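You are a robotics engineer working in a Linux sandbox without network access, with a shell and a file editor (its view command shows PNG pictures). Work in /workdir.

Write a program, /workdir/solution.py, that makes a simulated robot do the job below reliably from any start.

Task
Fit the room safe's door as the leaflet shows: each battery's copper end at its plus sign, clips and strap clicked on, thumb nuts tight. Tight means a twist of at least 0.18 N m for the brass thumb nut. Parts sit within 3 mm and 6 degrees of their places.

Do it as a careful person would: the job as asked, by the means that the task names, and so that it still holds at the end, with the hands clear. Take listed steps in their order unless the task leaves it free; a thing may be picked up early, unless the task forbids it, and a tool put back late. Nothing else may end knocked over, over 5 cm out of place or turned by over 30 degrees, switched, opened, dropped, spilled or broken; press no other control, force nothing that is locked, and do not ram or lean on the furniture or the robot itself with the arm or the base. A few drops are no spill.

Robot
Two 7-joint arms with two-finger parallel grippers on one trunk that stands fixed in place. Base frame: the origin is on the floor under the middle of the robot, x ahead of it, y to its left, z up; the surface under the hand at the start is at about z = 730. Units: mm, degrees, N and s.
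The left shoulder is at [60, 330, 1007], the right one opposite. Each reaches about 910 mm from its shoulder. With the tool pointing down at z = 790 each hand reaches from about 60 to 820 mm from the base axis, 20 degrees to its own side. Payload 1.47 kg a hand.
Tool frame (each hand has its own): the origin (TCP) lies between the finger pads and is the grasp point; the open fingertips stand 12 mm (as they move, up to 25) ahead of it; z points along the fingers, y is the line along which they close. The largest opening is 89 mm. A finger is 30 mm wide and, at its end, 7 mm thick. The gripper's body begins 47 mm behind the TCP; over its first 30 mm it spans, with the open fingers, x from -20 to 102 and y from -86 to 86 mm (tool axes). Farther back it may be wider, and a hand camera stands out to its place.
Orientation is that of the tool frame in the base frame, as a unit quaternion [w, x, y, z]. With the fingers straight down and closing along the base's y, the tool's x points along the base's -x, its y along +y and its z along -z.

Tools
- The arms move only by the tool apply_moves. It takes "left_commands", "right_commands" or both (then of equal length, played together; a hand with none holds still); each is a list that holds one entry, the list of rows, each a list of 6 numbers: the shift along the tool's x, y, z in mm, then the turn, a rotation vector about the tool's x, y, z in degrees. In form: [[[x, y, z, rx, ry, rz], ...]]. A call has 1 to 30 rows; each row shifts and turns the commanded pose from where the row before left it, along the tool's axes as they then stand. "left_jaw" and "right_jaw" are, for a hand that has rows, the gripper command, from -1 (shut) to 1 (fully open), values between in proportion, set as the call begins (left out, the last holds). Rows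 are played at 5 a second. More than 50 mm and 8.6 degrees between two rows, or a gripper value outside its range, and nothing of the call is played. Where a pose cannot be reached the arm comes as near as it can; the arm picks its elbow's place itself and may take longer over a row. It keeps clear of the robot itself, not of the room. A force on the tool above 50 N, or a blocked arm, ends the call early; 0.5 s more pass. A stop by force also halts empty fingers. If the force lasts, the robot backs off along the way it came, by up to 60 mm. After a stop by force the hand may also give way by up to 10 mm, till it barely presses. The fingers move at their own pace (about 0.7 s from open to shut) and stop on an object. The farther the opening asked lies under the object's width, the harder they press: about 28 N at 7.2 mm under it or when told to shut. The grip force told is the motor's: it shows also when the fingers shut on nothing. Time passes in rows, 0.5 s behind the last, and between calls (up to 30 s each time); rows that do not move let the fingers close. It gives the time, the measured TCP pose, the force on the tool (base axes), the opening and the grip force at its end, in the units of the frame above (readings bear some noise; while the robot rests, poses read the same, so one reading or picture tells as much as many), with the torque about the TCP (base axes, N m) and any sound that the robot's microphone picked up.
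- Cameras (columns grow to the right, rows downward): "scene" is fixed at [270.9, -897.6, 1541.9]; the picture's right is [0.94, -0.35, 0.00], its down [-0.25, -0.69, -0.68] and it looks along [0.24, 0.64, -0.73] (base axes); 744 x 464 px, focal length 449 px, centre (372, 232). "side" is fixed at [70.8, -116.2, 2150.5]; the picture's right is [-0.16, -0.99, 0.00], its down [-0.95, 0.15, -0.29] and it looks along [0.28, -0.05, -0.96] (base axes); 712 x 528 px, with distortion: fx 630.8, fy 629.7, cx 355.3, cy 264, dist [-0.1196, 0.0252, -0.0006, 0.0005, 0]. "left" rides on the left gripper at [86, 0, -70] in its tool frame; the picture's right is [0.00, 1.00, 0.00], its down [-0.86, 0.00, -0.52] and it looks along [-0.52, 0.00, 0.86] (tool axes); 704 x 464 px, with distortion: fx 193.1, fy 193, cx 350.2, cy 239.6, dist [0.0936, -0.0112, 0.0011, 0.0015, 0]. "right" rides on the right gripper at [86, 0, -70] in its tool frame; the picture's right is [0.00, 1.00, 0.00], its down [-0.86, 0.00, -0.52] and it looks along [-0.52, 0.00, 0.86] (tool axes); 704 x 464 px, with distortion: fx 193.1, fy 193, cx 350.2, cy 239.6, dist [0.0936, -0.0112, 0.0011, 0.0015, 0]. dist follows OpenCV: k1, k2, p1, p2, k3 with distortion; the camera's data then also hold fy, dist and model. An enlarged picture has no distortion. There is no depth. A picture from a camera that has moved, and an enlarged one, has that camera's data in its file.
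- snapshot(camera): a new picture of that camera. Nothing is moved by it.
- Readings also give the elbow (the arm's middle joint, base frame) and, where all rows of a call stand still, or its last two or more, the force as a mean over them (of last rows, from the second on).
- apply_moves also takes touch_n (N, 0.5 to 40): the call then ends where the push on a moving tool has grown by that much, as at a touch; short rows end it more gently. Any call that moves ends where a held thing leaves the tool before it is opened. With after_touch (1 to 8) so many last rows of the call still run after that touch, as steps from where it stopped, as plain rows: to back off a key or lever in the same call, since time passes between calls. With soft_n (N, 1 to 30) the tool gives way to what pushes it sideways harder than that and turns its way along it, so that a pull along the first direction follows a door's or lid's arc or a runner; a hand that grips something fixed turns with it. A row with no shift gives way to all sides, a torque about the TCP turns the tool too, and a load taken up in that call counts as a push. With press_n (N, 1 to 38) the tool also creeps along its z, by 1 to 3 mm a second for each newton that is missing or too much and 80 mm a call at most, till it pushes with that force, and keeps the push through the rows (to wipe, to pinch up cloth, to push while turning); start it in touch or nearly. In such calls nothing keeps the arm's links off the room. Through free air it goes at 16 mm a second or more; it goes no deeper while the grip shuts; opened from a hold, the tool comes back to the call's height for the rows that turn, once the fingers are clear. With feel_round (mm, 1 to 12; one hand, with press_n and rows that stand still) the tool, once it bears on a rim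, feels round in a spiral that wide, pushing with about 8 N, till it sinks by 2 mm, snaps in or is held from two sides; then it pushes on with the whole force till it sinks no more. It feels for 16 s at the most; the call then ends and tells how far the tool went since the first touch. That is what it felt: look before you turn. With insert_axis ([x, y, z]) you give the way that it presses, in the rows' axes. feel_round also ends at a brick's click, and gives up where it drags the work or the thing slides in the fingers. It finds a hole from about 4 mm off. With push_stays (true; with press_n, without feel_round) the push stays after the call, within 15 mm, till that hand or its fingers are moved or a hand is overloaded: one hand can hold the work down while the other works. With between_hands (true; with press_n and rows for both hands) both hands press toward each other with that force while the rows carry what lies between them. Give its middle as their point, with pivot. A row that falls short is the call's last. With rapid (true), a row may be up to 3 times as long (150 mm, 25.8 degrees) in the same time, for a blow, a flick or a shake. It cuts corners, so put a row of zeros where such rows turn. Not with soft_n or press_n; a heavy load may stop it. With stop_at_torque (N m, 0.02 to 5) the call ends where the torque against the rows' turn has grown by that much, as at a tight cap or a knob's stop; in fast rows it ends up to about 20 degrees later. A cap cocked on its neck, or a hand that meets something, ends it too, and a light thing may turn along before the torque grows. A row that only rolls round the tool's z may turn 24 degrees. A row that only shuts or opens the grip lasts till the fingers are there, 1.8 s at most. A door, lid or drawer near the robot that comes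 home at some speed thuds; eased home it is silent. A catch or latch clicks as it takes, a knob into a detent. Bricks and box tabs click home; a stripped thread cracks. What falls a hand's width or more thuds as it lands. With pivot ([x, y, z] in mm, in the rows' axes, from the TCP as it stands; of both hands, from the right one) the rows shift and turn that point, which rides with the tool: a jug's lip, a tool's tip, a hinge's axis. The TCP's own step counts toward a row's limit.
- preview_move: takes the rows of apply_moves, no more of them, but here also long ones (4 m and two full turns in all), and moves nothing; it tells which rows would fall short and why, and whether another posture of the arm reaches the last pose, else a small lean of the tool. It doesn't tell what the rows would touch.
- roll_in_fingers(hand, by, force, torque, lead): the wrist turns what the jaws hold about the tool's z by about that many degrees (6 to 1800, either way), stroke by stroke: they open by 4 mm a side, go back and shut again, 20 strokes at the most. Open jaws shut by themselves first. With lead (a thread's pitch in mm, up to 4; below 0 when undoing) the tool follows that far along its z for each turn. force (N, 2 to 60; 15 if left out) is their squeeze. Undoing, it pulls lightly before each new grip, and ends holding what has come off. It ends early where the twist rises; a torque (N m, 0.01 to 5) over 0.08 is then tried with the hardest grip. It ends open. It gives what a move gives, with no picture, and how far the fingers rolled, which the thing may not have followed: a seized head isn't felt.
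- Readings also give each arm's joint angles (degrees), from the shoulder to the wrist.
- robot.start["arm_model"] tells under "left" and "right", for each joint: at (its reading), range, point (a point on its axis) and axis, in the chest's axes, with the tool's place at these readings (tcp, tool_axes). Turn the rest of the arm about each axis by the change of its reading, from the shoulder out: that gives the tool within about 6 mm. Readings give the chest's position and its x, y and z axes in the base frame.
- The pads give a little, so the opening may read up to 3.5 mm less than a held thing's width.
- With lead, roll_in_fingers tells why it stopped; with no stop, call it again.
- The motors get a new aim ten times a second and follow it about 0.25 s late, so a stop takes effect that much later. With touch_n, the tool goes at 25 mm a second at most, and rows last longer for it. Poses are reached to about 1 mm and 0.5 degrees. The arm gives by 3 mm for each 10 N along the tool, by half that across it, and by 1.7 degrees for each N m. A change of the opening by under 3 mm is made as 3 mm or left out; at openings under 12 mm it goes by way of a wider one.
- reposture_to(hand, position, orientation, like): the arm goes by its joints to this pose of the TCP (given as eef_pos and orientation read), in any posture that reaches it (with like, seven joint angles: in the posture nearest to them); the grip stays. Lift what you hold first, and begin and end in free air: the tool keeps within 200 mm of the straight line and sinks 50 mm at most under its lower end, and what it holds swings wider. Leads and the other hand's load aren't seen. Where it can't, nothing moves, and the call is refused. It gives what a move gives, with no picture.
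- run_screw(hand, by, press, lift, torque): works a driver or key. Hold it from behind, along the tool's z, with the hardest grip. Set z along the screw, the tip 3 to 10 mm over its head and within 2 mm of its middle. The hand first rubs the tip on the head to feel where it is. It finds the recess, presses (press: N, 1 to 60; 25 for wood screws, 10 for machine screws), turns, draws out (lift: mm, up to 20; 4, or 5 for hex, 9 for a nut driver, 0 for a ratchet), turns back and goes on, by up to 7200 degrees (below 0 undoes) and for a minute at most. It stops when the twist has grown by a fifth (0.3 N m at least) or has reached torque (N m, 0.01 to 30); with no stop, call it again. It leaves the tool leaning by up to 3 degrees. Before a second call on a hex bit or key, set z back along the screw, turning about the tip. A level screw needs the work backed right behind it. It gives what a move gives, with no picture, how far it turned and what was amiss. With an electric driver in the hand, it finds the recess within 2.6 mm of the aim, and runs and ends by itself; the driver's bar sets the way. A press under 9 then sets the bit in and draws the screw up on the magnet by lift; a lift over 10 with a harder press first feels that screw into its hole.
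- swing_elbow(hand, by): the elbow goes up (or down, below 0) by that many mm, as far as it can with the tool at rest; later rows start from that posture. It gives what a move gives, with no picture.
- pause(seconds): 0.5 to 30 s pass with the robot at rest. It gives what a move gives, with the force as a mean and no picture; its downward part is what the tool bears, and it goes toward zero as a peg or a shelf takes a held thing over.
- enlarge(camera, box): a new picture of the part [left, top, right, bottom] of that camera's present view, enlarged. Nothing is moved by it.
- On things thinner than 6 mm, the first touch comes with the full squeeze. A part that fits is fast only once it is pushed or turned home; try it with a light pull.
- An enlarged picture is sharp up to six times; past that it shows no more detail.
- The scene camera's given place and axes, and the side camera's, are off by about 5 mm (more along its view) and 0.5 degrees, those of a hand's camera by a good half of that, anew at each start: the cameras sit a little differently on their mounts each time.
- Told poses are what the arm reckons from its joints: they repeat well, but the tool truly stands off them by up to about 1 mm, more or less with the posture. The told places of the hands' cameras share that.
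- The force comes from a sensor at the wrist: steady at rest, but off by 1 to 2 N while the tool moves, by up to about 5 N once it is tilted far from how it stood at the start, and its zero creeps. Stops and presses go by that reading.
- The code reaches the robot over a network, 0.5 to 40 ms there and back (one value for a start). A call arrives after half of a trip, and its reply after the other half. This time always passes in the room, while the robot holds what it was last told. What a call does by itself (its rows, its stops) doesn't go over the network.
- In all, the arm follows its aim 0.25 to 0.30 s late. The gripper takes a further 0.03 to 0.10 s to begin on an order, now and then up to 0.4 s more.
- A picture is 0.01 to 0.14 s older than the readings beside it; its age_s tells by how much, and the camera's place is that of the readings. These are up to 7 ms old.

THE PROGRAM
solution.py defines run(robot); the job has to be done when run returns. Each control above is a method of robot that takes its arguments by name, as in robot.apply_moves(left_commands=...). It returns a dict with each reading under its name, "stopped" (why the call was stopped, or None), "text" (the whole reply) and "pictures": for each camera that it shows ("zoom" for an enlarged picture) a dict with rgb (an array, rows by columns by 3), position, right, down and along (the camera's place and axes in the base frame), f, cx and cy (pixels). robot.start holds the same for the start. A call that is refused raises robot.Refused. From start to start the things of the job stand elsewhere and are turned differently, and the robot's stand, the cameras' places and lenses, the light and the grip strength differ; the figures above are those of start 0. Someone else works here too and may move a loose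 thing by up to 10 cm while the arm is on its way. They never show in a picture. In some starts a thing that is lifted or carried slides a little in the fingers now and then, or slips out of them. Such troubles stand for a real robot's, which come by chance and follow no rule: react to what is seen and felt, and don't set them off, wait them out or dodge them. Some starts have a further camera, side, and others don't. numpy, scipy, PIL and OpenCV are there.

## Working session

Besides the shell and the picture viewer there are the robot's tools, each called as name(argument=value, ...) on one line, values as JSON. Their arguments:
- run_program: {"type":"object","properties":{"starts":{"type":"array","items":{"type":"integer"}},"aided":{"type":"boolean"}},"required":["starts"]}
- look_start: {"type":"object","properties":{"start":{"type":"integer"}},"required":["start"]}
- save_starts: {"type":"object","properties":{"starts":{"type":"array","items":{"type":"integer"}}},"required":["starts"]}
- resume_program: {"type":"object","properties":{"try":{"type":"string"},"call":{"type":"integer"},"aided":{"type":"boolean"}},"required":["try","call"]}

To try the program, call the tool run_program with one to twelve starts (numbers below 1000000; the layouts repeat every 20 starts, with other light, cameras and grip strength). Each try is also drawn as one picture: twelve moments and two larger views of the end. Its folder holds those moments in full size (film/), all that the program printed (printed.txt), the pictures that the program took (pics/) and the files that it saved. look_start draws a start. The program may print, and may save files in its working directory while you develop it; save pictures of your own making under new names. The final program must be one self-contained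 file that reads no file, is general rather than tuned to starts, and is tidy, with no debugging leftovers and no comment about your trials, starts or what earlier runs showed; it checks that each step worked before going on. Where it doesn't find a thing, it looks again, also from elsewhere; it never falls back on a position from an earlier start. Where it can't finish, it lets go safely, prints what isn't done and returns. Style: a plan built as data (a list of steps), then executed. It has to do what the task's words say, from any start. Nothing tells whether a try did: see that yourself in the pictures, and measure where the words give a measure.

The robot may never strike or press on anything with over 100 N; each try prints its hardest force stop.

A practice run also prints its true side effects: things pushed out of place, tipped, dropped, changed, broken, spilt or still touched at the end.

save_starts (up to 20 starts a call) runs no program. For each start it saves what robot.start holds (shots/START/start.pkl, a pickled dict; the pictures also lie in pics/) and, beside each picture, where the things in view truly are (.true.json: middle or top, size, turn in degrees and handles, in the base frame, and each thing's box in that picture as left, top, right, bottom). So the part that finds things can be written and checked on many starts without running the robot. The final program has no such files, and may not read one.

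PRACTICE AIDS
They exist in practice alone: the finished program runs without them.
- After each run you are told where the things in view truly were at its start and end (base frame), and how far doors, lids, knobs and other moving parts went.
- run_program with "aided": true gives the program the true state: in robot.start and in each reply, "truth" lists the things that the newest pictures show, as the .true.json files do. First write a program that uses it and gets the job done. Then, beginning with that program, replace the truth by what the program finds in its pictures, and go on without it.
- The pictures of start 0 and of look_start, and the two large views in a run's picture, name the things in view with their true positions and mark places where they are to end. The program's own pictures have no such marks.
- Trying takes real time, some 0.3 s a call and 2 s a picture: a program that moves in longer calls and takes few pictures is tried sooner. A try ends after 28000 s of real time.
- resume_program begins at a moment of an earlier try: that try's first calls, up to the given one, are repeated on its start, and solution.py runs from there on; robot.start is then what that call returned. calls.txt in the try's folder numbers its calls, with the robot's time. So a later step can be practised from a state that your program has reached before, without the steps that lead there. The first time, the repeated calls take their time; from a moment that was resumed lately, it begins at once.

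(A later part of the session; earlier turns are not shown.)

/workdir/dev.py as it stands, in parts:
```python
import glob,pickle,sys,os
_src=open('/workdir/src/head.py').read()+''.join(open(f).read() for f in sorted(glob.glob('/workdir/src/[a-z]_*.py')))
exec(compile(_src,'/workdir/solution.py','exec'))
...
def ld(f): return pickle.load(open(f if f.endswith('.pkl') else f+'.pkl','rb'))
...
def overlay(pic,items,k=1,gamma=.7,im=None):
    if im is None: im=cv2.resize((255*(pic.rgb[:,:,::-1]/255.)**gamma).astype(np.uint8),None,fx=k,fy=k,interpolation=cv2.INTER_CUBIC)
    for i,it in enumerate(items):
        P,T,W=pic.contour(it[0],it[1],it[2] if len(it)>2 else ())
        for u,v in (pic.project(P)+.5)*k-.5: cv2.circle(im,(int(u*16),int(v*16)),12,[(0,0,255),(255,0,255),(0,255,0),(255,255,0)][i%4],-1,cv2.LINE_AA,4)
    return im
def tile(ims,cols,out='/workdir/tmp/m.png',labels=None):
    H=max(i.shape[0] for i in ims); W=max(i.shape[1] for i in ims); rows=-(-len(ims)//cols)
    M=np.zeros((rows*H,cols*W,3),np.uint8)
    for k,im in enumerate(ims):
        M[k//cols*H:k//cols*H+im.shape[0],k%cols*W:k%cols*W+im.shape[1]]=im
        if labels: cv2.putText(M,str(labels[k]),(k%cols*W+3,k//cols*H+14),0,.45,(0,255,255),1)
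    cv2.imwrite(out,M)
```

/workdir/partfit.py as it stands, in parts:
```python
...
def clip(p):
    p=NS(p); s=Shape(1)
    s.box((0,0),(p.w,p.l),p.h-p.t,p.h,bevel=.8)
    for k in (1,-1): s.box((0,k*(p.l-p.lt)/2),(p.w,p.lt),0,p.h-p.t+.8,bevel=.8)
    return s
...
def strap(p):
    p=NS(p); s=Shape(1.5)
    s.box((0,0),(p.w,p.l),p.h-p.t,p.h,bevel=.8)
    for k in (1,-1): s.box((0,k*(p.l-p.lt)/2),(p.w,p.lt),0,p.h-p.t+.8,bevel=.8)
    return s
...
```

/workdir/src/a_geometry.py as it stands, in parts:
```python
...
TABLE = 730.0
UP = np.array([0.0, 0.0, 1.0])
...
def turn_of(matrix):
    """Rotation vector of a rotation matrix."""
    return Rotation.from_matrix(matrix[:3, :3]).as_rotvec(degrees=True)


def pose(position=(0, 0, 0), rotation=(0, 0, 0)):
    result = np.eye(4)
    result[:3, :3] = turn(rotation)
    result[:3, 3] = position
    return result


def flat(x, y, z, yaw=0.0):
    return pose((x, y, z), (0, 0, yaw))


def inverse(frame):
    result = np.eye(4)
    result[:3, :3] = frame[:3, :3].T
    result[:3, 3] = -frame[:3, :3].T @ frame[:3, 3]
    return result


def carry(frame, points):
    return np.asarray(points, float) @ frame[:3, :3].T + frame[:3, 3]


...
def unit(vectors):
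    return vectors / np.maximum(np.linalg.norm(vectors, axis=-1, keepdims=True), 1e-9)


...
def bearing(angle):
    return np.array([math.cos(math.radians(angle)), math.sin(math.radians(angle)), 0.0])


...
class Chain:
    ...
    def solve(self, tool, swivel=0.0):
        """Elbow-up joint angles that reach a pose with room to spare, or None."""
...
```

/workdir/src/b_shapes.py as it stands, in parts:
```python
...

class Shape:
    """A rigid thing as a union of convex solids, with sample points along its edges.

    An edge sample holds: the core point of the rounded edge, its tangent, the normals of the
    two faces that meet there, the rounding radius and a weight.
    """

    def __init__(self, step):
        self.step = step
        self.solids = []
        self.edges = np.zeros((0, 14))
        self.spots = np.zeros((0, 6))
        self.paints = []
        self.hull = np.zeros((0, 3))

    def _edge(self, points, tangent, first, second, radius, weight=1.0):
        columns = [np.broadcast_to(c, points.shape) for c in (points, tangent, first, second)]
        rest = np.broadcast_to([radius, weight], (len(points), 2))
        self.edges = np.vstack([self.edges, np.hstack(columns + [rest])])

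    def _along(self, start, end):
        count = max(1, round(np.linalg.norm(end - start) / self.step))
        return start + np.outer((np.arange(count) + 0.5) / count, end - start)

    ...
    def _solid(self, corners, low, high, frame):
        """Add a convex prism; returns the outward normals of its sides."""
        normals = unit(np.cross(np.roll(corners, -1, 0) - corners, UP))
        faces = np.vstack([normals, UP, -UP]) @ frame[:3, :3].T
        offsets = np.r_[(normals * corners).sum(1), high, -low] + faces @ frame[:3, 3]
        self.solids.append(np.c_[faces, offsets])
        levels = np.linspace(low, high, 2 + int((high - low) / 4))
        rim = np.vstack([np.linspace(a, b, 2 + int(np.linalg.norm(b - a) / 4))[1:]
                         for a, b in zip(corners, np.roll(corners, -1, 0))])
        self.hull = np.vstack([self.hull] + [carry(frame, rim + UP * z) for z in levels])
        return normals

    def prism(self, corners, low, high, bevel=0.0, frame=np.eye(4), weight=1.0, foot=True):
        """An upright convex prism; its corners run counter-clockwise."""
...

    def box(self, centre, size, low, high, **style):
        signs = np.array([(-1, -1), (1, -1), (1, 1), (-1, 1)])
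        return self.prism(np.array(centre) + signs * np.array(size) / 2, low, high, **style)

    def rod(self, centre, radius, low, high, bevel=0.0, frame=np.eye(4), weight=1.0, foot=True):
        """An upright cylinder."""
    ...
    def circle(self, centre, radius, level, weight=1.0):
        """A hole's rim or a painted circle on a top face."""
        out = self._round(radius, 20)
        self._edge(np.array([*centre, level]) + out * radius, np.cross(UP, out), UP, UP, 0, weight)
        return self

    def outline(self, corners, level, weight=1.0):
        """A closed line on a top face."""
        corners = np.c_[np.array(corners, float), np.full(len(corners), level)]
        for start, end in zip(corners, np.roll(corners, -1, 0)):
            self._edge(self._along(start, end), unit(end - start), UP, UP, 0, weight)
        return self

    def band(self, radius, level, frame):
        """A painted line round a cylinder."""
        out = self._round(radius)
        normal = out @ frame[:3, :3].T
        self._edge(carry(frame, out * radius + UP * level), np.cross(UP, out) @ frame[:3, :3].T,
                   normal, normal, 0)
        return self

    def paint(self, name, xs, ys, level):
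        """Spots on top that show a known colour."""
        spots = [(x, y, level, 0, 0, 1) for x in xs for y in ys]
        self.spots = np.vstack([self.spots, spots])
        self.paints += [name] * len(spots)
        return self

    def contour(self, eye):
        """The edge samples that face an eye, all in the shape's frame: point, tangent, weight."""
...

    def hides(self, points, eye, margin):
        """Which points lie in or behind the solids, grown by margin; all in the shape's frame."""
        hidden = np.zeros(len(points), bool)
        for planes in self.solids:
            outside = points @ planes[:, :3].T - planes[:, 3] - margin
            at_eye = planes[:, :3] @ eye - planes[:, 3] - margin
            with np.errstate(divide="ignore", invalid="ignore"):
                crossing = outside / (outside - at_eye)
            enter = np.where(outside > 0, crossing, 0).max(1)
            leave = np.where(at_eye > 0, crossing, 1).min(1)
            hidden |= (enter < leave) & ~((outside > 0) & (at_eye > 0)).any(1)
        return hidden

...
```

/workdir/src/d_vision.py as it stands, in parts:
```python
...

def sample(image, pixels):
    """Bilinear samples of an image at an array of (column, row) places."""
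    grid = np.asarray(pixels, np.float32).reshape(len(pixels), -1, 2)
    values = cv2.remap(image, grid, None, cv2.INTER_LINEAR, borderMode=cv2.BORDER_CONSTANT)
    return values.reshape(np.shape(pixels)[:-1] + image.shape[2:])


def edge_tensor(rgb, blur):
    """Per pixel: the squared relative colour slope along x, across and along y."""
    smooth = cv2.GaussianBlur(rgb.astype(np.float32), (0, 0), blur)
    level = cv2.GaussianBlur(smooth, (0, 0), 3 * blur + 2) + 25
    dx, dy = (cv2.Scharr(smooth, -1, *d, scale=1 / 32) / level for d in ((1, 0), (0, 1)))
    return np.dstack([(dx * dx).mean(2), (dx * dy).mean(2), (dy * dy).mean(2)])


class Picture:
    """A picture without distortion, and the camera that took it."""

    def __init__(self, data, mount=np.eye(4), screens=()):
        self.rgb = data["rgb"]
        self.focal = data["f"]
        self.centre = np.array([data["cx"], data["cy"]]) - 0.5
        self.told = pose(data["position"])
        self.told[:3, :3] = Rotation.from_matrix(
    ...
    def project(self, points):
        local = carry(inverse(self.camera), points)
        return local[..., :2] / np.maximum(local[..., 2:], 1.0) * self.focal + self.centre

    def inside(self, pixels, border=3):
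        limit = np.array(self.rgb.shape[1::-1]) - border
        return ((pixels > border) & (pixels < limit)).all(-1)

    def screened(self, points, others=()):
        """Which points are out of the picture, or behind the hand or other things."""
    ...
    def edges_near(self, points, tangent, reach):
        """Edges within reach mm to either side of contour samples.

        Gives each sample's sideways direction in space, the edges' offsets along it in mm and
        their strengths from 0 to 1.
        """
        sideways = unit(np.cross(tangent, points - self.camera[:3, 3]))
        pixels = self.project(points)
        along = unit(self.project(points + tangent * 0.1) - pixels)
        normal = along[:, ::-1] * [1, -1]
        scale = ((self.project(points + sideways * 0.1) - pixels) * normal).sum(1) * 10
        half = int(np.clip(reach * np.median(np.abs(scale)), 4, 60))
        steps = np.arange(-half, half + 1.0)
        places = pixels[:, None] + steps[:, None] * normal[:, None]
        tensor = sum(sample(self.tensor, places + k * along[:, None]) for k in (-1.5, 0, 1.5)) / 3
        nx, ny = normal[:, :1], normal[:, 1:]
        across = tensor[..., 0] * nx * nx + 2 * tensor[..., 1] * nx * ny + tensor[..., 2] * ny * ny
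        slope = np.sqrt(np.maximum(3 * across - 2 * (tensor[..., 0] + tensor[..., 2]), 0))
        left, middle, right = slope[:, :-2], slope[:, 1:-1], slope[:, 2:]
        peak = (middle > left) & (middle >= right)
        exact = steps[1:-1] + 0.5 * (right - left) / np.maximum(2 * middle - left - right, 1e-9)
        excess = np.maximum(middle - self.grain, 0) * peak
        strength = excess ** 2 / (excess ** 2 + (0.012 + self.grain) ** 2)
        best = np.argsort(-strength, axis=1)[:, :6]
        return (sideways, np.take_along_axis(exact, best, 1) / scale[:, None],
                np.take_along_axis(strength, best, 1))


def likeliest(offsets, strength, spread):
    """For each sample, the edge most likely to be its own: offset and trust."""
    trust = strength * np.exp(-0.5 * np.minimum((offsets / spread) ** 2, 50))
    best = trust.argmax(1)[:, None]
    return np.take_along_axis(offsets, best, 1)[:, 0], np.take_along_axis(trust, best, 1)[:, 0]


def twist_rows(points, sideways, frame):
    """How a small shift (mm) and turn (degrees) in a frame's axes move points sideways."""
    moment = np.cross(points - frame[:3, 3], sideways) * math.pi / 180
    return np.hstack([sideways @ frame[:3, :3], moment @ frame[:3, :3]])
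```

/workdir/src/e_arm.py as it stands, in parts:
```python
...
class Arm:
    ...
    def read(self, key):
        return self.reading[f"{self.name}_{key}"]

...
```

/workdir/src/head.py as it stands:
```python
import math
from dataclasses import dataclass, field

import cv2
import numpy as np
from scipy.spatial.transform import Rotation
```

View /workdir/tmp/m.png

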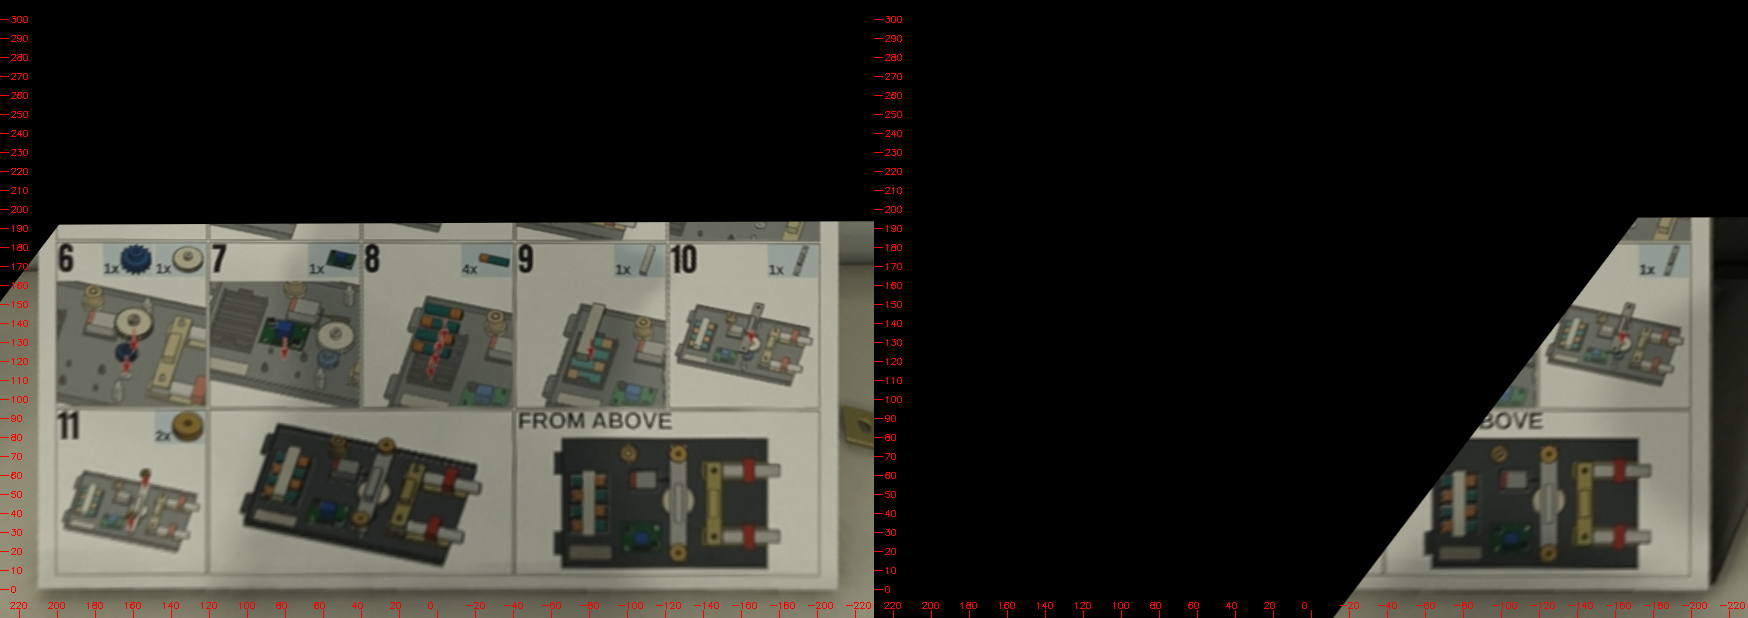

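```bash
cd /workdir && python - <<'EOF'
import re
s=open('src/b_shapes.py').read()
s=s.replace('''        levels = np.linspace(low, high, 2 + int((high - low) / 4))
        rim = np.vstack([np.linspace(a, b, 2 + int(np.linalg.norm(b - a) / 4))[1:]''','''        gap = max(self.step, 4)
        levels = np.linspace(low, high, 2 + int((high - low) / gap))
        rim = np.vstack([np.linspace(a, b, 2 + int(np.linalg.norm(b - a) / gap))[1:]''')
s=s.replace('''    def box(self, centre, size, low, high, **style):
        signs = np.array([(-1, -1), (1, -1), (1, 1), (-1, 1)])
        return self.prism(np.array(centre) + signs * np.array(size) / 2, low, high, **style)
''','''    def box(self, centre, size, low, high, **style):
        return self.prism(rectangle(centre, size), low, high, **style)
''')
s=s.replace('''    def outline(self, corners, level, weight=1.0):
        """A closed line on a top face."""
        corners = np.c_[np.array(corners, float), np.full(len(corners), level)]
        for start, end in zip(corners, np.roll(corners, -1, 0)):
            self._edge(self._along(start, end), unit(end - start), UP, UP, 0, weight)
        return self
''','''    def line(self, start, end, normal=UP, weight=1.0):
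        start, end = np.array(start, float), np.array(end, float)
        self._edge(self._along(start, end), unit(end - start), normal, normal, 0, weight)
        return self

    def outline(self, corners, level, weight=1.0, frame=np.eye(4)):
        """A closed line on a top face."""
        corners = carry(frame, np.c_[np.array(corners, float), np.full(len(corners), level)])
        for start, end in zip(corners, np.roll(corners, -1, 0)):
            self.line(start, end, frame[:3, 2], weight)
        return self
''')
s=s.replace('''    def paint(self, name, xs, ys, level):
        """Spots on top that show a known colour."""
        spots = [(x, y, level, 0, 0, 1) for x in xs for y in ys]
        self.spots = np.vstack([self.spots, spots])
        self.paints += [name] * len(spots)
        return self
''','''    def paint(self, name, xs, ys, level):
        """Spots that show a known colour."""
        self.paints.append((name, np.array([(x, y, level) for x in xs for y in ys], float)))
        return self
''')
s=s.replace("        self.spots = np.zeros((0, 6))\n","")
s=s.replace('''class Shape:''','''def rectangle(centre, size):
    return np.array(centre) + np.array([(-1, -1), (1, -1), (1, 1), (-1, 1)]) * np.array(size) / 2


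class Shape:''')
open('src/b_shapes.py','w').write(s)
EOF
cat > src/c_models.py <<'EOF'


# ---------------------------------------------------------------- the things
# Each stands on z = 0 of its own frame. The door's x runs toward the bolts and its y toward the
# key barrel, as in the leaflet's view from above.

ALONG_X = pose(rotation=(0, 90, 0))
ALONG_Y = pose(rotation=(90, 0, 0))


def door_shape():
    shape = Shape(3).box((0, 0), (300, 190), 0, 5, weight=0)
    shape.line((150, -91, 5), (150, 91, 5))
    shape.box((-148.4, 0), (3, 190), 0, 14.8, bevel=0.3, weight=0.5)
    shape.outline(rectangle((-107.9, -72), (62.3, 20.3)), 5.2)
    for side in (1, -1):
        shape.box((0, side * 93.5), (299.6, 3), 0, 14.8, bevel=0.3, weight=0.5)
        shape.rod((0, 0), 5.9, -17, 17, frame=pose((-155, side * 58, 7)) @ ALONG_Y, weight=0.5)
        # A locking bar's guide: bed, stop, rails and the cheeks that take the clip.
        shape.box((102, side * 48), (96, 27), 5, 8.8, bevel=0.3, foot=False)
        shape.box((56.2, side * 48), (4.2, 18), 8.8, 16.7, bevel=0.3, foot=False)
        for edge in (1, -1):
            shape.box((71.7, side * 48 + edge * 11.2), (25, 2.8), 8.8, 13.7, bevel=0.3, foot=False)
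            shape.box((123, side * 48 + edge * 11.5), (15.6, 3.7), 8.8, 27.3, bevel=0.3, foot=False)
        # A post of the bridge, with its stud.
        shape.prism([(20, side * 72) + bearing(a)[:2] * 7.1 for a in range(30, 360, 60)], 5, 27)
        shape.rod((20, side * 72), 2.96, 27, 40.5, bevel=0.7, foot=False)
        # Two of the circuit board's four feet.
        shape.rod((-34 + side * 22, -50 + side * 15), 4.4, 5, 11)
        shape.rod((-34 + side * 22, -50 + side * 15), 1.9, 11, 18, bevel=0.7, foot=False)
        shape.rod((-34 + side * 22, -50 - side * 15), 2.9, 5, 11)
        # The battery holder's walls and the tab that takes the strap.
        shape.box((-110 + side * 27.5, 0), (3, 88), 5, 16.7, bevel=0.3, weight=0.5)
        shape.box((-110, side * 42.4), (52, 3.2), 5, 13.6, bevel=0.3, weight=0.5)
        shape.box((-110, side * 42.5), (17.8, 2.9), 13.6, 22.3, bevel=0.3, weight=0.5, foot=False)
    for y in (-22, 0, 22):
        shape.box((-110, y), (52, 5.7), 7.4, 13, bevel=0.3, weight=0.5, foot=False)
    for y in (-33, -11, 11, 33):
        for size in ((44.5, 8.6), (43.3, 7.4)):
            shape.outline(rectangle((-110, y), size), 7.4, 0.3)
    for y in (4, -33):
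        shape.rod((20, y), 7, 5, 7, foot=False).rod((20, y), 2.9, 7, 24.8, bevel=0.7, foot=False)
    shape.rod((-50, 70), 14, 5, 13.8, bevel=0.3).circle((-50, 70), 11, 13.8)
    shape.box((-30, 34), (44, 31), 5, 9.8, bevel=0.3).outline(rectangle((-30, 34), (37.4, 25.4)), 9.8)
    return shape.paint("slate", (70, 100, 130), (-15, 0, 15), 5).paint("brass", (100, 142), (-48, 48), 9)


def leaflet_shape():
    shape = Shape(10).prism([(-2, 0), (215, 0), (150, 266)], -210, 210, frame=ALONG_Y, weight=0)
    face = pose((-4, 0, 4), (0, -60, 0))
    shape.outline(rectangle((150, 0), (300, 420)), 0, frame=face)
    shape.outline(rectangle((45, -120), (68, 108)), 0, frame=face)
    shape.outline([(87, 84), (33, 101), (11, -3), (66, -20)], 0, frame=face)
    shape.outline(rectangle((139, 0), (262, 400)), 0, 0.5, face)
    shape.outline(rectangle((139, 0), (88, 400)), 0, 0.5, face)
    return shape


def rack_shape():
    shape = Shape(3).box((0, 0), (129, 62), 0, 6)
    for slot in (-48.75, -16.25, 16.25, 48.75):
        for side in (1, -1):
            shape.box((slot + side * 9, 0), (2.5, 50), 6, 9.5, weight=0.3, foot=False)
    return shape.paint("wood", (-32.5, 0, 32.5), (-20, 0, 20), 6)


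def bar_shape():
    shape = Shape(1.5).box((-41.7, 0), (24.6, 18), 0, 17.8, bevel=0.5)
    shape.rod((-41.8, 0), 2.85, 17.8, 30.5, bevel=0.7, foot=False)
    shape.rod((0, 0), 8.3, -29.4, 54.4, bevel=1, frame=pose((0, 0, 8.3)) @ ALONG_X, foot=False)
    return shape.paint("steel", range(-20, 50, 10), (-3, 3), 16)


def staple_shape(width, length, height, paint):
    """A clip or the strap: a back with a leg at each end."""
    shape = Shape(1.2).box((0, 0), (width, length), height - 3, height, bevel=0.8, foot=False)
    for side in (1, -1):
        shape.box((0, side * (length / 2 - 1.5)), (width, 3), 0, height - 2.2, bevel=0.8)
    return shape.paint(paint, (-4, 0, 4), np.linspace(-0.35, 0.35, 4) * length, height)


def link_shape(size, thickness, rib, hole, paint):
    """The yoke or the bridge: a strip with a rib on it and a hole near each end."""
    shape = Shape(1.5).box((0, 0), size, 0, thickness, bevel=0.3)
    shape.box((0, 0), rib, thickness, 17.4, bevel=0.8, foot=False)
    shape.circle((0, hole), 3.95, thickness).circle((0, -hole), 3.95, thickness)
    return shape.paint(paint, (-3, 3), (-12, -4, 4, 12), 17.4)


def gear_shape(teeth, root, tip, paint):
    outline = [bearing((tooth + share) * 360 / teeth)[:2] * radius for tooth in range(teeth)
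               for radius, share in ((root, -0.3), (tip, -0.13), (tip, 0.13), (root, 0.3))]
    shape = Shape(1).rod((0, 0), (root + tip) / 2, 0, 9.8, weight=0).outline(outline, 9.8)
    shape.rod((0, 0), 6.65, 9.8, 16.9, bevel=0.3, foot=False).circle((0, 0), 3.27, 16.9)
    return shape.paint(paint, (-6.8, 6.8), (-6.8, 6.8), 9.8)


def barrel_shape():
    shape = Shape(1).rod((0, 0), 10, 0, 20.5, bevel=0.5).rod((0, 0), 10.9, 20.5, 25.4, bevel=0.8)
    shape.circle((0, 0), 5.95, 25.4).circle((0, 0), 3.7, 25.4)
    return shape.paint("brass", (-6, 6), (-6, 6), 25.4)


def nut_shape():
    shape = Shape(1).rod((0, 0), 6, 0, 3.4, weight=0).rod((0, 0), 12.6, 3.4, 13.6, bevel=0.3)
    return shape.circle((0, 0), 3.2, 13.6).paint("brass", (-6, 6), (-6, 6), 13.6)


def motor_shape():
    shaft = pose((0, 0, 10)) @ ALONG_X
    shape = Shape(1.2).box((-21.2, 0), (35.6, 24), 0, 20, bevel=3).line((-35.3, -8, 20), (-35.3, 8, 20))
    shape.rod((0, 0), 1.15, -3.4, 14, frame=shaft, foot=False)
    shape.rod((0, 0), 3.85, 14, 38.5, frame=shaft, weight=0.5)
    return shape.paint("steel", (-28, -20, -12), (-5, 5), 20).paint("copper", (20, 26, 32), (0,), 13)


def board_shape():
    shape = Shape(1.2).box((0, 0), (58, 44), 0, 1.5).box((0, 0), (20, 15.4), 1.5, 18, bevel=0.6)
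    shape.rod((-19, 12), 5.9, 1.5, 8.9, bevel=0.5).box((19.4, -10.4), (11, 11), 1.5, 3.2)
    shape.circle((22, 15), 2.75, 1.5).circle((-22, -15), 2.75, 1.5)
    shape.paint("blue", (-5, 5), (-3, 3), 18).paint("green", (-25, 25), (0,), 1.5)
    return shape.paint("black", (-20, -18), (12,), 9)


def battery_shape():
    axis = pose((0, 0, 7)) @ ALONG_X
    shape = Shape(1).rod((0, 0), 7, -25, 23.3, bevel=0.4, frame=axis).band(7, 8.5, axis)
    shape.rod((0, 0), 2.8, 23.3, 24.8, bevel=0.3, frame=axis, weight=0.5, foot=False)
    shape.paint("teal", (-19, -13, -7, -1), (-2.5, 2.5), 11)
    return shape.paint("copper", (13, 16, 19), (-2.5, 2.5), 11)


@dataclass(eq=False)
class Kind:
    """A sort of thing. It looks the same again after a turn by its period (0 if it is round)."""
    name: str
    shape: Shape
    period: float = 360


DOOR = Kind("door", door_shape())
LEAFLET = Kind("leaflet", leaflet_shape())
RACK = Kind("battery rack", rack_shape(), 180)
BAR = Kind("locking bar", bar_shape())
CLIP = Kind("clip", staple_shape(15.9, 33.6, 15, "red"), 180)
YOKE = Kind("yoke", link_shape((22, 120), 3.3, (12.3, 40), 48, "brass"), 180)
BARREL = Kind("key barrel", barrel_shape(), 0)
MOTOR = Kind("motor", motor_shape())
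SMALL_GEAR = Kind("small gear", gear_shape(15, 11.45, 14.0, "blue"), 360 / 15)
LARGE_GEAR = Kind("large gear", gear_shape(28, 22.25, 24.85, "white"), 360 / 28)
BOARD = Kind("circuit board", board_shape())
BATTERY = Kind("battery", battery_shape())
STRAP = Kind("strap", staple_shape(18, 94.4, 14.3, "white"), 180)
BRIDGE = Kind("gear bridge", link_shape((23.6, 168), 3.8, (11.8, 56), 72, "steel"), 180)
NUT = Kind("thumb nut", nut_shape(), 0)


# ---------------------------------------------------------------- the hand

CAMERA_IN_TOOL = pose((86.2, 0, -69.45), (0, -31.12, 0)) @ flat(0, 0, 0, 90)


def fingertip(width):
    """How far the fingertips stand ahead of the TCP at an opening."""
    return math.sqrt(56.5 ** 2 - (width / 2 - 8.5) ** 2) - 31.2


def fingers(width):
    shape, tip = Shape(5), fingertip(width)
    for side in (1, -1):
        shape.box((0, side * (width / 2 + 3.65)), (30, 7.3), tip - 40, tip, weight=0)
        shape.box((0, side * (width / 2 + 7)), (17, 14), tip - 40, tip - 11.5, weight=0)
        shape.box((0, side * (width / 2 + 19)), (36, 38), -50, tip - 36, weight=0)
    return shape
EOF
cat >> src/d_vision.py <<'EOF'


@dataclass(eq=False)
class Thing:
    """A thing of some kind at a pose, and how well the pictures showed it there (0 to 1)."""
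    kind: Kind
    frame: np.ndarray
    score: float = 0.0

    @property
    def solid(self):
        return self.kind.shape, self.frame


class Evidence:
    """The edges that pictures show near a shape's contour, linear in a twist about a pivot."""

    def __init__(self, shape, frame, pivot, pictures, others, reach):
        rows, offsets, strengths, weights, pixels = [], [], [], [], []
        for picture in pictures:
            points, tangent, weight = picture.contour(shape, frame, others)
            if len(points) < 8:
                continue
            pixel = picture.pixel_at(points)
            sideways, offset, strength = picture.edges_near(points, tangent, reach + 3 * pixel)
            rows.append(twist_rows(points, sideways, pivot))
            offsets.append(offset), strengths.append(strength), weights.append(weight)
            pixels.append(np.full(len(points), pixel))
        self.found = bool(rows)
        if rows:
            self.rows, self.offsets, self.strengths, self.pixel, weight = map(
                np.concatenate, (rows, offsets, strengths, pixels, weights))
            self.weight = weight / weight.sum()

    def scores(self, twists, spread, most=250):
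        """For each twist, the share of the contour that then lies on edges."""
        some = slice(None, None, 1 + len(self.rows) // most)
        moved = (twists @ self.rows[some].T).astype(np.float32)
        width = np.maximum(self.pixel[some], spread).astype(np.float32)
        best = np.zeros_like(moved)
        for offset, strength in zip(self.offsets[some].T, self.strengths[some].T):
            np.maximum(best, strength * np.exp(-0.5 * ((offset - moved) / width) ** 2), out=best)
        return best @ self.weight[some] / self.weight[some].sum()

    def settle(self, twist, spreads, leeway, gone):
        """The best twist near this one. The prior draws the twist toward -gone."""
        prior = 1 / np.maximum(leeway / 2, 1e-3) ** 2
        for spread in spreads:
            width = np.maximum(self.pixel, spread)[:, None]
            miss, trust = likeliest(self.offsets - (self.rows @ twist)[:, None], self.strengths, width)
            weight = trust * self.weight / (0.03 + 0.1 * width[:, 0]) ** 2
            normal = self.rows.T @ (self.rows * weight[:, None]) + np.diag(prior)
            twist = twist + np.linalg.solve(normal, self.rows.T @ (weight * miss) - prior * (gone + twist))
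        return twist


def fit(shape, frame, pictures, leeway, others=(), pivot=None):
    """Move a pose till the shape's contour lies on the pictures' edges; returns it and a score.

    The leeway tells how far it may be off along and about the axes of the pivot (its own frame
    if there is none). Others are solids that may hide the shape.
    """
    pivot = frame if pivot is None else pivot
    leeway, held = np.array(leeway, float), inverse(pivot) @ frame
    size = np.linalg.norm(carry(held, shape.edges[:, :3]), axis=1).max()
    reach = math.hypot(leeway[:3].max(), math.radians(leeway[3:].max()) * size)
    evidence = Evidence(shape, frame, pivot, pictures, others, reach)
    if not evidence.found:
        return frame, 0.0
    tries, spread = np.vstack([np.zeros(6), SCATTER * leeway]), reach / 8
    leaders = tries[np.argsort(-evidence.scores(tries, spread))[:8]]
    settled = np.array([evidence.settle(twist, spread * np.array([1, 0.7, 0.5, 0.3, 0.2, 0]), leeway, 0)
                        for twist in leaders])
    merit = evidence.scores(settled, 0.15) - 0.01 * ((settled / np.maximum(leeway, 1e-3)) ** 2).sum(1)
    gone = settled[merit.argmax()]
    for spread in (max(0.4, reach / 12), 0.25, 0.15):
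        there = pivot @ pose(gone[:3], gone[3:])
        evidence = Evidence(shape, there @ held, there, pictures, others, 2 * spread)
        if not evidence.found:
            return frame, 0.0
        twist = evidence.settle(np.zeros(6), [spread] * 4, leeway, gone)
        gone = gone + twist
    return pivot @ pose(gone[:3], gone[3:]) @ held, float(evidence.scores(twist[None], 0.25, 9999)[0])


class Overhead:
    """A picture laid flat on level planes, to search it for things of known shape."""

    def __init__(self, picture, cell, others=()):
        self.picture, self.cell, self.others = picture, cell, others
        height, width = picture.rgb.shape[:2]
        corners = np.array([picture.on_table(p) for p in rectangle((width / 2, height / 2), (width, height))])
        self.low = np.maximum(corners.min(0)[:2], picture.camera[:2, 3] - 550)
        high = np.minimum(corners.max(0)[:2], picture.camera[:2, 3] + 550)
        self.grid = np.dstack(np.meshgrid(*(np.arange(a, b, cell) for a, b in zip(self.low, high))))
        blur = 0.4 * cell / picture.pixel_at(picture.on_table((width / 2, height / 2)))
        self.smooth = cv2.GaussianBlur(picture.rgb, (0, 0), max(blur, 0.5))
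        self.border = int(260 / cell)
        self.layers = {}

    def layer(self, level):
        """Per direction of an edge's normal: how strong such an edge is at this height."""
        if level not in self.layers:
            points = np.dstack([self.grid, np.full(self.grid.shape[:2], TABLE + level)])
            tensor = edge_tensor(sample(self.smooth, self.picture.project(points)), 0.5)
            coarse = points[::3, ::3]
            hidden = self.picture.screened(coarse.reshape(-1, 3), self.others).reshape(coarse.shape[:2])
            hidden = cv2.dilate(cv2.resize(hidden.astype(np.uint8), points.shape[1::-1]), None) > 0
            maps = []
            for angle in np.arange(8) * 22.5:
                slope = slope_across(tensor, *bearing(angle)[:2]) ** 2
                strength = slope / (slope + 0.03 ** 2)
                strength = cv2.blur(strength, (3, 3)) * 0.5 + cv2.dilate(strength, None) * 0.5
                strength[hidden] = 0.2
                maps.append(np.pad((strength * 250).astype(np.uint16), self.border, constant_values=50))
            self.layers[level] = maps
        return self.layers[level]

    def search(self, kind, rest, count):
        """The likeliest poses of a thing that lies on the table in some resting pose."""
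        points, tangent, weight = kind.shape.top_view(rest, 70)
        size = np.linalg.norm(points[:, :2], axis=1).max()
        turns = max(1, round(math.radians(kind.period) * size / (2 * self.cell)))
        levels = np.round(points[:, 2] / (2 * self.cell)) * 2 * self.cell
        rows, columns = self.grid.shape[:2]
        best, best_yaw = np.zeros((rows, columns), np.uint16), np.zeros((rows, columns))
        for yaw in np.arange(turns) * kind.period / turns:
            cells = np.round(carry(flat(0, 0, 0, yaw), points)[:, :2] / self.cell).astype(int) + self.border
            bins = np.round((np.degrees(np.arctan2(tangent[:, 1], tangent[:, 0])) + yaw + 90) / 22.5)
            total = np.zeros_like(best)
            for (x, y), level, direction in zip(cells, levels, bins.astype(int) % 8):
                total += self.layer(level)[direction][y:y + rows, x:x + columns]
            best_yaw[total > best] = yaw
            np.maximum(best, total, out=best)
        found = []
        for _ in range(count):
            _, top, _, (x, y) = cv2.minMaxLoc(best)
            found.append((top / 250 / len(points), flat(*self.grid[y, x], TABLE, best_yaw[y, x]) @ rest))
            cv2.circle(best, (x, y), 4, 0, -1)
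        return found
EOF
python - <<'EOF'
s=open('/workdir/src/d_vision.py').read()
s=s.replace('''        nx, ny = normal[:, :1], normal[:, 1:]
        across = tensor[..., 0] * nx * nx + 2 * tensor[..., 1] * nx * ny + tensor[..., 2] * ny * ny
        slope = np.sqrt(np.maximum(3 * across - 2 * (tensor[..., 0] + tensor[..., 2]), 0))
''','''        slope = slope_across(tensor, normal[:, :1], normal[:, 1:])
''')
s=s.replace('''class Picture:''','''def slope_across(tensor, nx, ny):
    """The slope of edges whose normal is about (nx, ny); other edges count nothing."""
    across = tensor[..., 0] * nx * nx + 2 * tensor[..., 1] * nx * ny + tensor[..., 2] * ny * ny
    return np.sqrt(np.maximum(3 * across - 2 * (tensor[..., 0] + tensor[..., 2]), 0))


class Picture:''')
s=s.replace('''    def inside(self''','''    def pixel_at(self, points):
        """The size of a pixel at these points, in mm."""
        return float(np.mean((points - self.camera[:3, 3]) @ self.camera[:3, 2])) / self.focal

    def on_table(self, pixel):
        ray = self.camera[:3, :3] @ np.r_[(pixel - self.centre) / self.focal, 1]
        return self.camera[:3, 3] + ray * (self.camera[2, 3] - TABLE) / max(-ray[2], 0.1)

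    def inside(self''')
s=s.replace('''def sample(image''','''SCATTER = qmc.Halton(6, scramble=False).random(700) * 2 - 1


def sample(image''')
open('/workdir/src/d_vision.py','w').write(s)
s=open('/workdir/src/b_shapes.py').read()
s=s.replace('''    def hides(self''','''    def top_view(self, rest, count):
        """So many of the level edge samples that show from above in a resting pose."""
        eye = carry(inverse(rest), UP * 1e5)
        points, tangent, weight = self.contour(eye)
        keep = ~self.hides(points + unit(eye) * 1.5, eye, -0.1)
        keep &= np.abs(tangent @ rest[2, :3]) < 0.9
        total = np.cumsum(weight * keep)
        chosen = np.searchsorted(total, (np.arange(count) + 0.5) / count * total[-1])
        return carry(rest, points[chosen]), tangent[chosen] @ rest[:3, :3].T

    def hides(self''')
open('/workdir/src/b_shapes.py','w').write(s)
s=open('/workdir/src/d_vision.py').read()
s=s.replace("points, tangent, weight = kind.shape.top_view(rest, 70)","points, tangent = kind.shape.top_view(rest, 70)")
open('/workdir/src/d_vision.py','w').write(s)
s=open('/workdir/src/head.py').read()
s=s.replace("import Rotation\n","import Rotation\nfrom scipy.stats import qmc\n")
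open('/workdir/src/head.py','w').write(s)
EOF
cat > t3.py <<'EOF'
from dev import *
import time,truth
def pics(i):
    D=ld(f'runs/008_start{i}/data.pkl'); out=[]
    for k,d in D.items():
        if k[0]=='s': out.append(Picture(d,np.eye(4),[(fingers(d['width']),d['tool'])]))
    return out
if __name__=='__main__':
  ims=[]
  for i in (0,5,7,11,13,14,15,17):
    P=pics(i); t=time.time(); O=[Overhead(p,4) for p in P]; res=[]
    for K in (DOOR,LEAFLET):
        c=sorted([(s,F,p) for o,p in zip(O,P) for s,F in o.search(K,np.eye(4),3)],key=lambda c:-c[0])[:5]
        r=[]
        for s,F,p in c:
            G,sc=fit(K.shape,F,[p],(8,8,3,.3,.3,2.5)); r.append((sc,G,s))
        print(i,K.name,' | '.join('%.2f>%.2f %.0f,%.0f,%.0f'%(s,sc,*G[:2,3],turn_of(G)[2]) for sc,G,s in r),'%.1fs'%(time.time()-t))
        res.append((K.shape,r[0][1]))
    ims.append(overlay(P[4],res))
  tile(ims,3)
EOF
python t3.py
```

```text
0 door 0.75>0.61 599,-194,95 | 0.60>0.48 598,-191,95 | 0.58>0.66 598,-194,95 | 0.58>0.18 721,-183,95 | 0.54>0.16 684,-305,-179 1.1s
0 leaflet 0.61>0.81 741,-177,-1 | 0.59>0.00 833,-157,173 | 0.59>0.00 825,-189,176 | 0.54>0.00 737,-349,-94 | 0.53>0.00 725,-321,-85 2.4s
5 door 0.77>0.71 437,-277,106 | 0.60>0.18 800,-156,90 | 0.59>0.42 436,-270,106 | 0.58>0.71 437,-278,106 | 0.58>0.20 805,-181,-99 1.0s
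5 leaflet 0.62>0.81 696,-253,0 | 0.56>0.18 788,-367,-174 | 0.56>0.21 775,-239,175 | 0.55>0.00 199,144,0 | 0.55>0.00 897,191,180 2.2s
7 door 0.77>0.69 441,-294,88 | 0.63>0.23 675,-256,-96 | 0.61>0.22 640,-262,85 | 0.61>0.41 441,-287,88 | 0.58>0.17 683,-296,77 1.0s
7 leaflet 0.65>0.77 577,-322,-5 | 0.61>0.77 577,-322,-5 | 0.60>0.00 881,-264,176 | 0.58>0.00 838,-5,-178 | 0.57>0.00 838,139,178 2.2s
11 door 0.77>0.69 348,-362,-97 | 0.76>0.66 349,-363,-97 | 0.63>0.36 347,-373,-97 | 0.60>0.20 694,-279,84 | 0.60>0.22 681,-236,-89 1.0s
11 leaflet 0.65>0.80 594,-316,3 | 0.63>0.80 594,-316,3 | 0.61>0.00 198,150,0 | 0.60>0.00 196,-229,0 | 0.59>0.00 891,-186,-178 2.2s
13 door 0.72>0.69 500,-245,-170 | 0.58>0.19 745,-279,89 | 0.57>0.21 798,-131,-95 | 0.55>0.19 701,-267,178 | 0.55>0.37 510,-244,-170 1.0s
13 leaflet 0.61>0.80 700,-216,0 | 0.57>0.77 700,-217,0 | 0.55>0.00 853,-221,175 | 0.55>0.00 886,127,178 | 0.53>0.00 892,-560,180 2.2s
14 door 0.77>0.68 467,-274,-91 | 0.59>0.38 467,-264,-91 | 0.58>0.20 724,-137,88 | 0.57>0.21 741,-253,85 | 0.57>0.20 747,-143,96 1.1s
14 leaflet 0.60>0.83 646,-246,4 | 0.59>0.00 819,-288,-175 | 0.59>0.00 811,-200,-176 | 0.59>0.00 842,83,-176 | 0.57>0.00 838,143,178 2.2s
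15 door 0.77>0.58 448,-265,-78 | 0.57>0.18 820,-173,99 | 0.56>0.19 457,-272,-66 | 0.55>0.18 798,-341,-83 | 0.55>0.19 796,-195,-99 1.0s
15 leaflet 0.62>0.78 703,-265,0 | 0.56>0.00 856,-57,169 | 0.55>0.58 703,-275,0 | 0.54>0.00 890,80,178 | 0.53>0.00 197,-223,-2 2.3s
17 door 0.67>0.66 521,-312,7 | 0.58>0.22 724,-290,-175 | 0.57>0.19 757,-330,88 | 0.57>0.19 823,-161,91 | 0.56>0.66 521,-312,7 1.0s
17 leaflet 0.60>0.79 704,-256,-0 | 0.55>0.80 704,-256,-0 | 0.55>0.00 823,-184,162 | 0.54>0.00 894,-629,180 | 0.54>0.00 200,-224,0 2.2s
```

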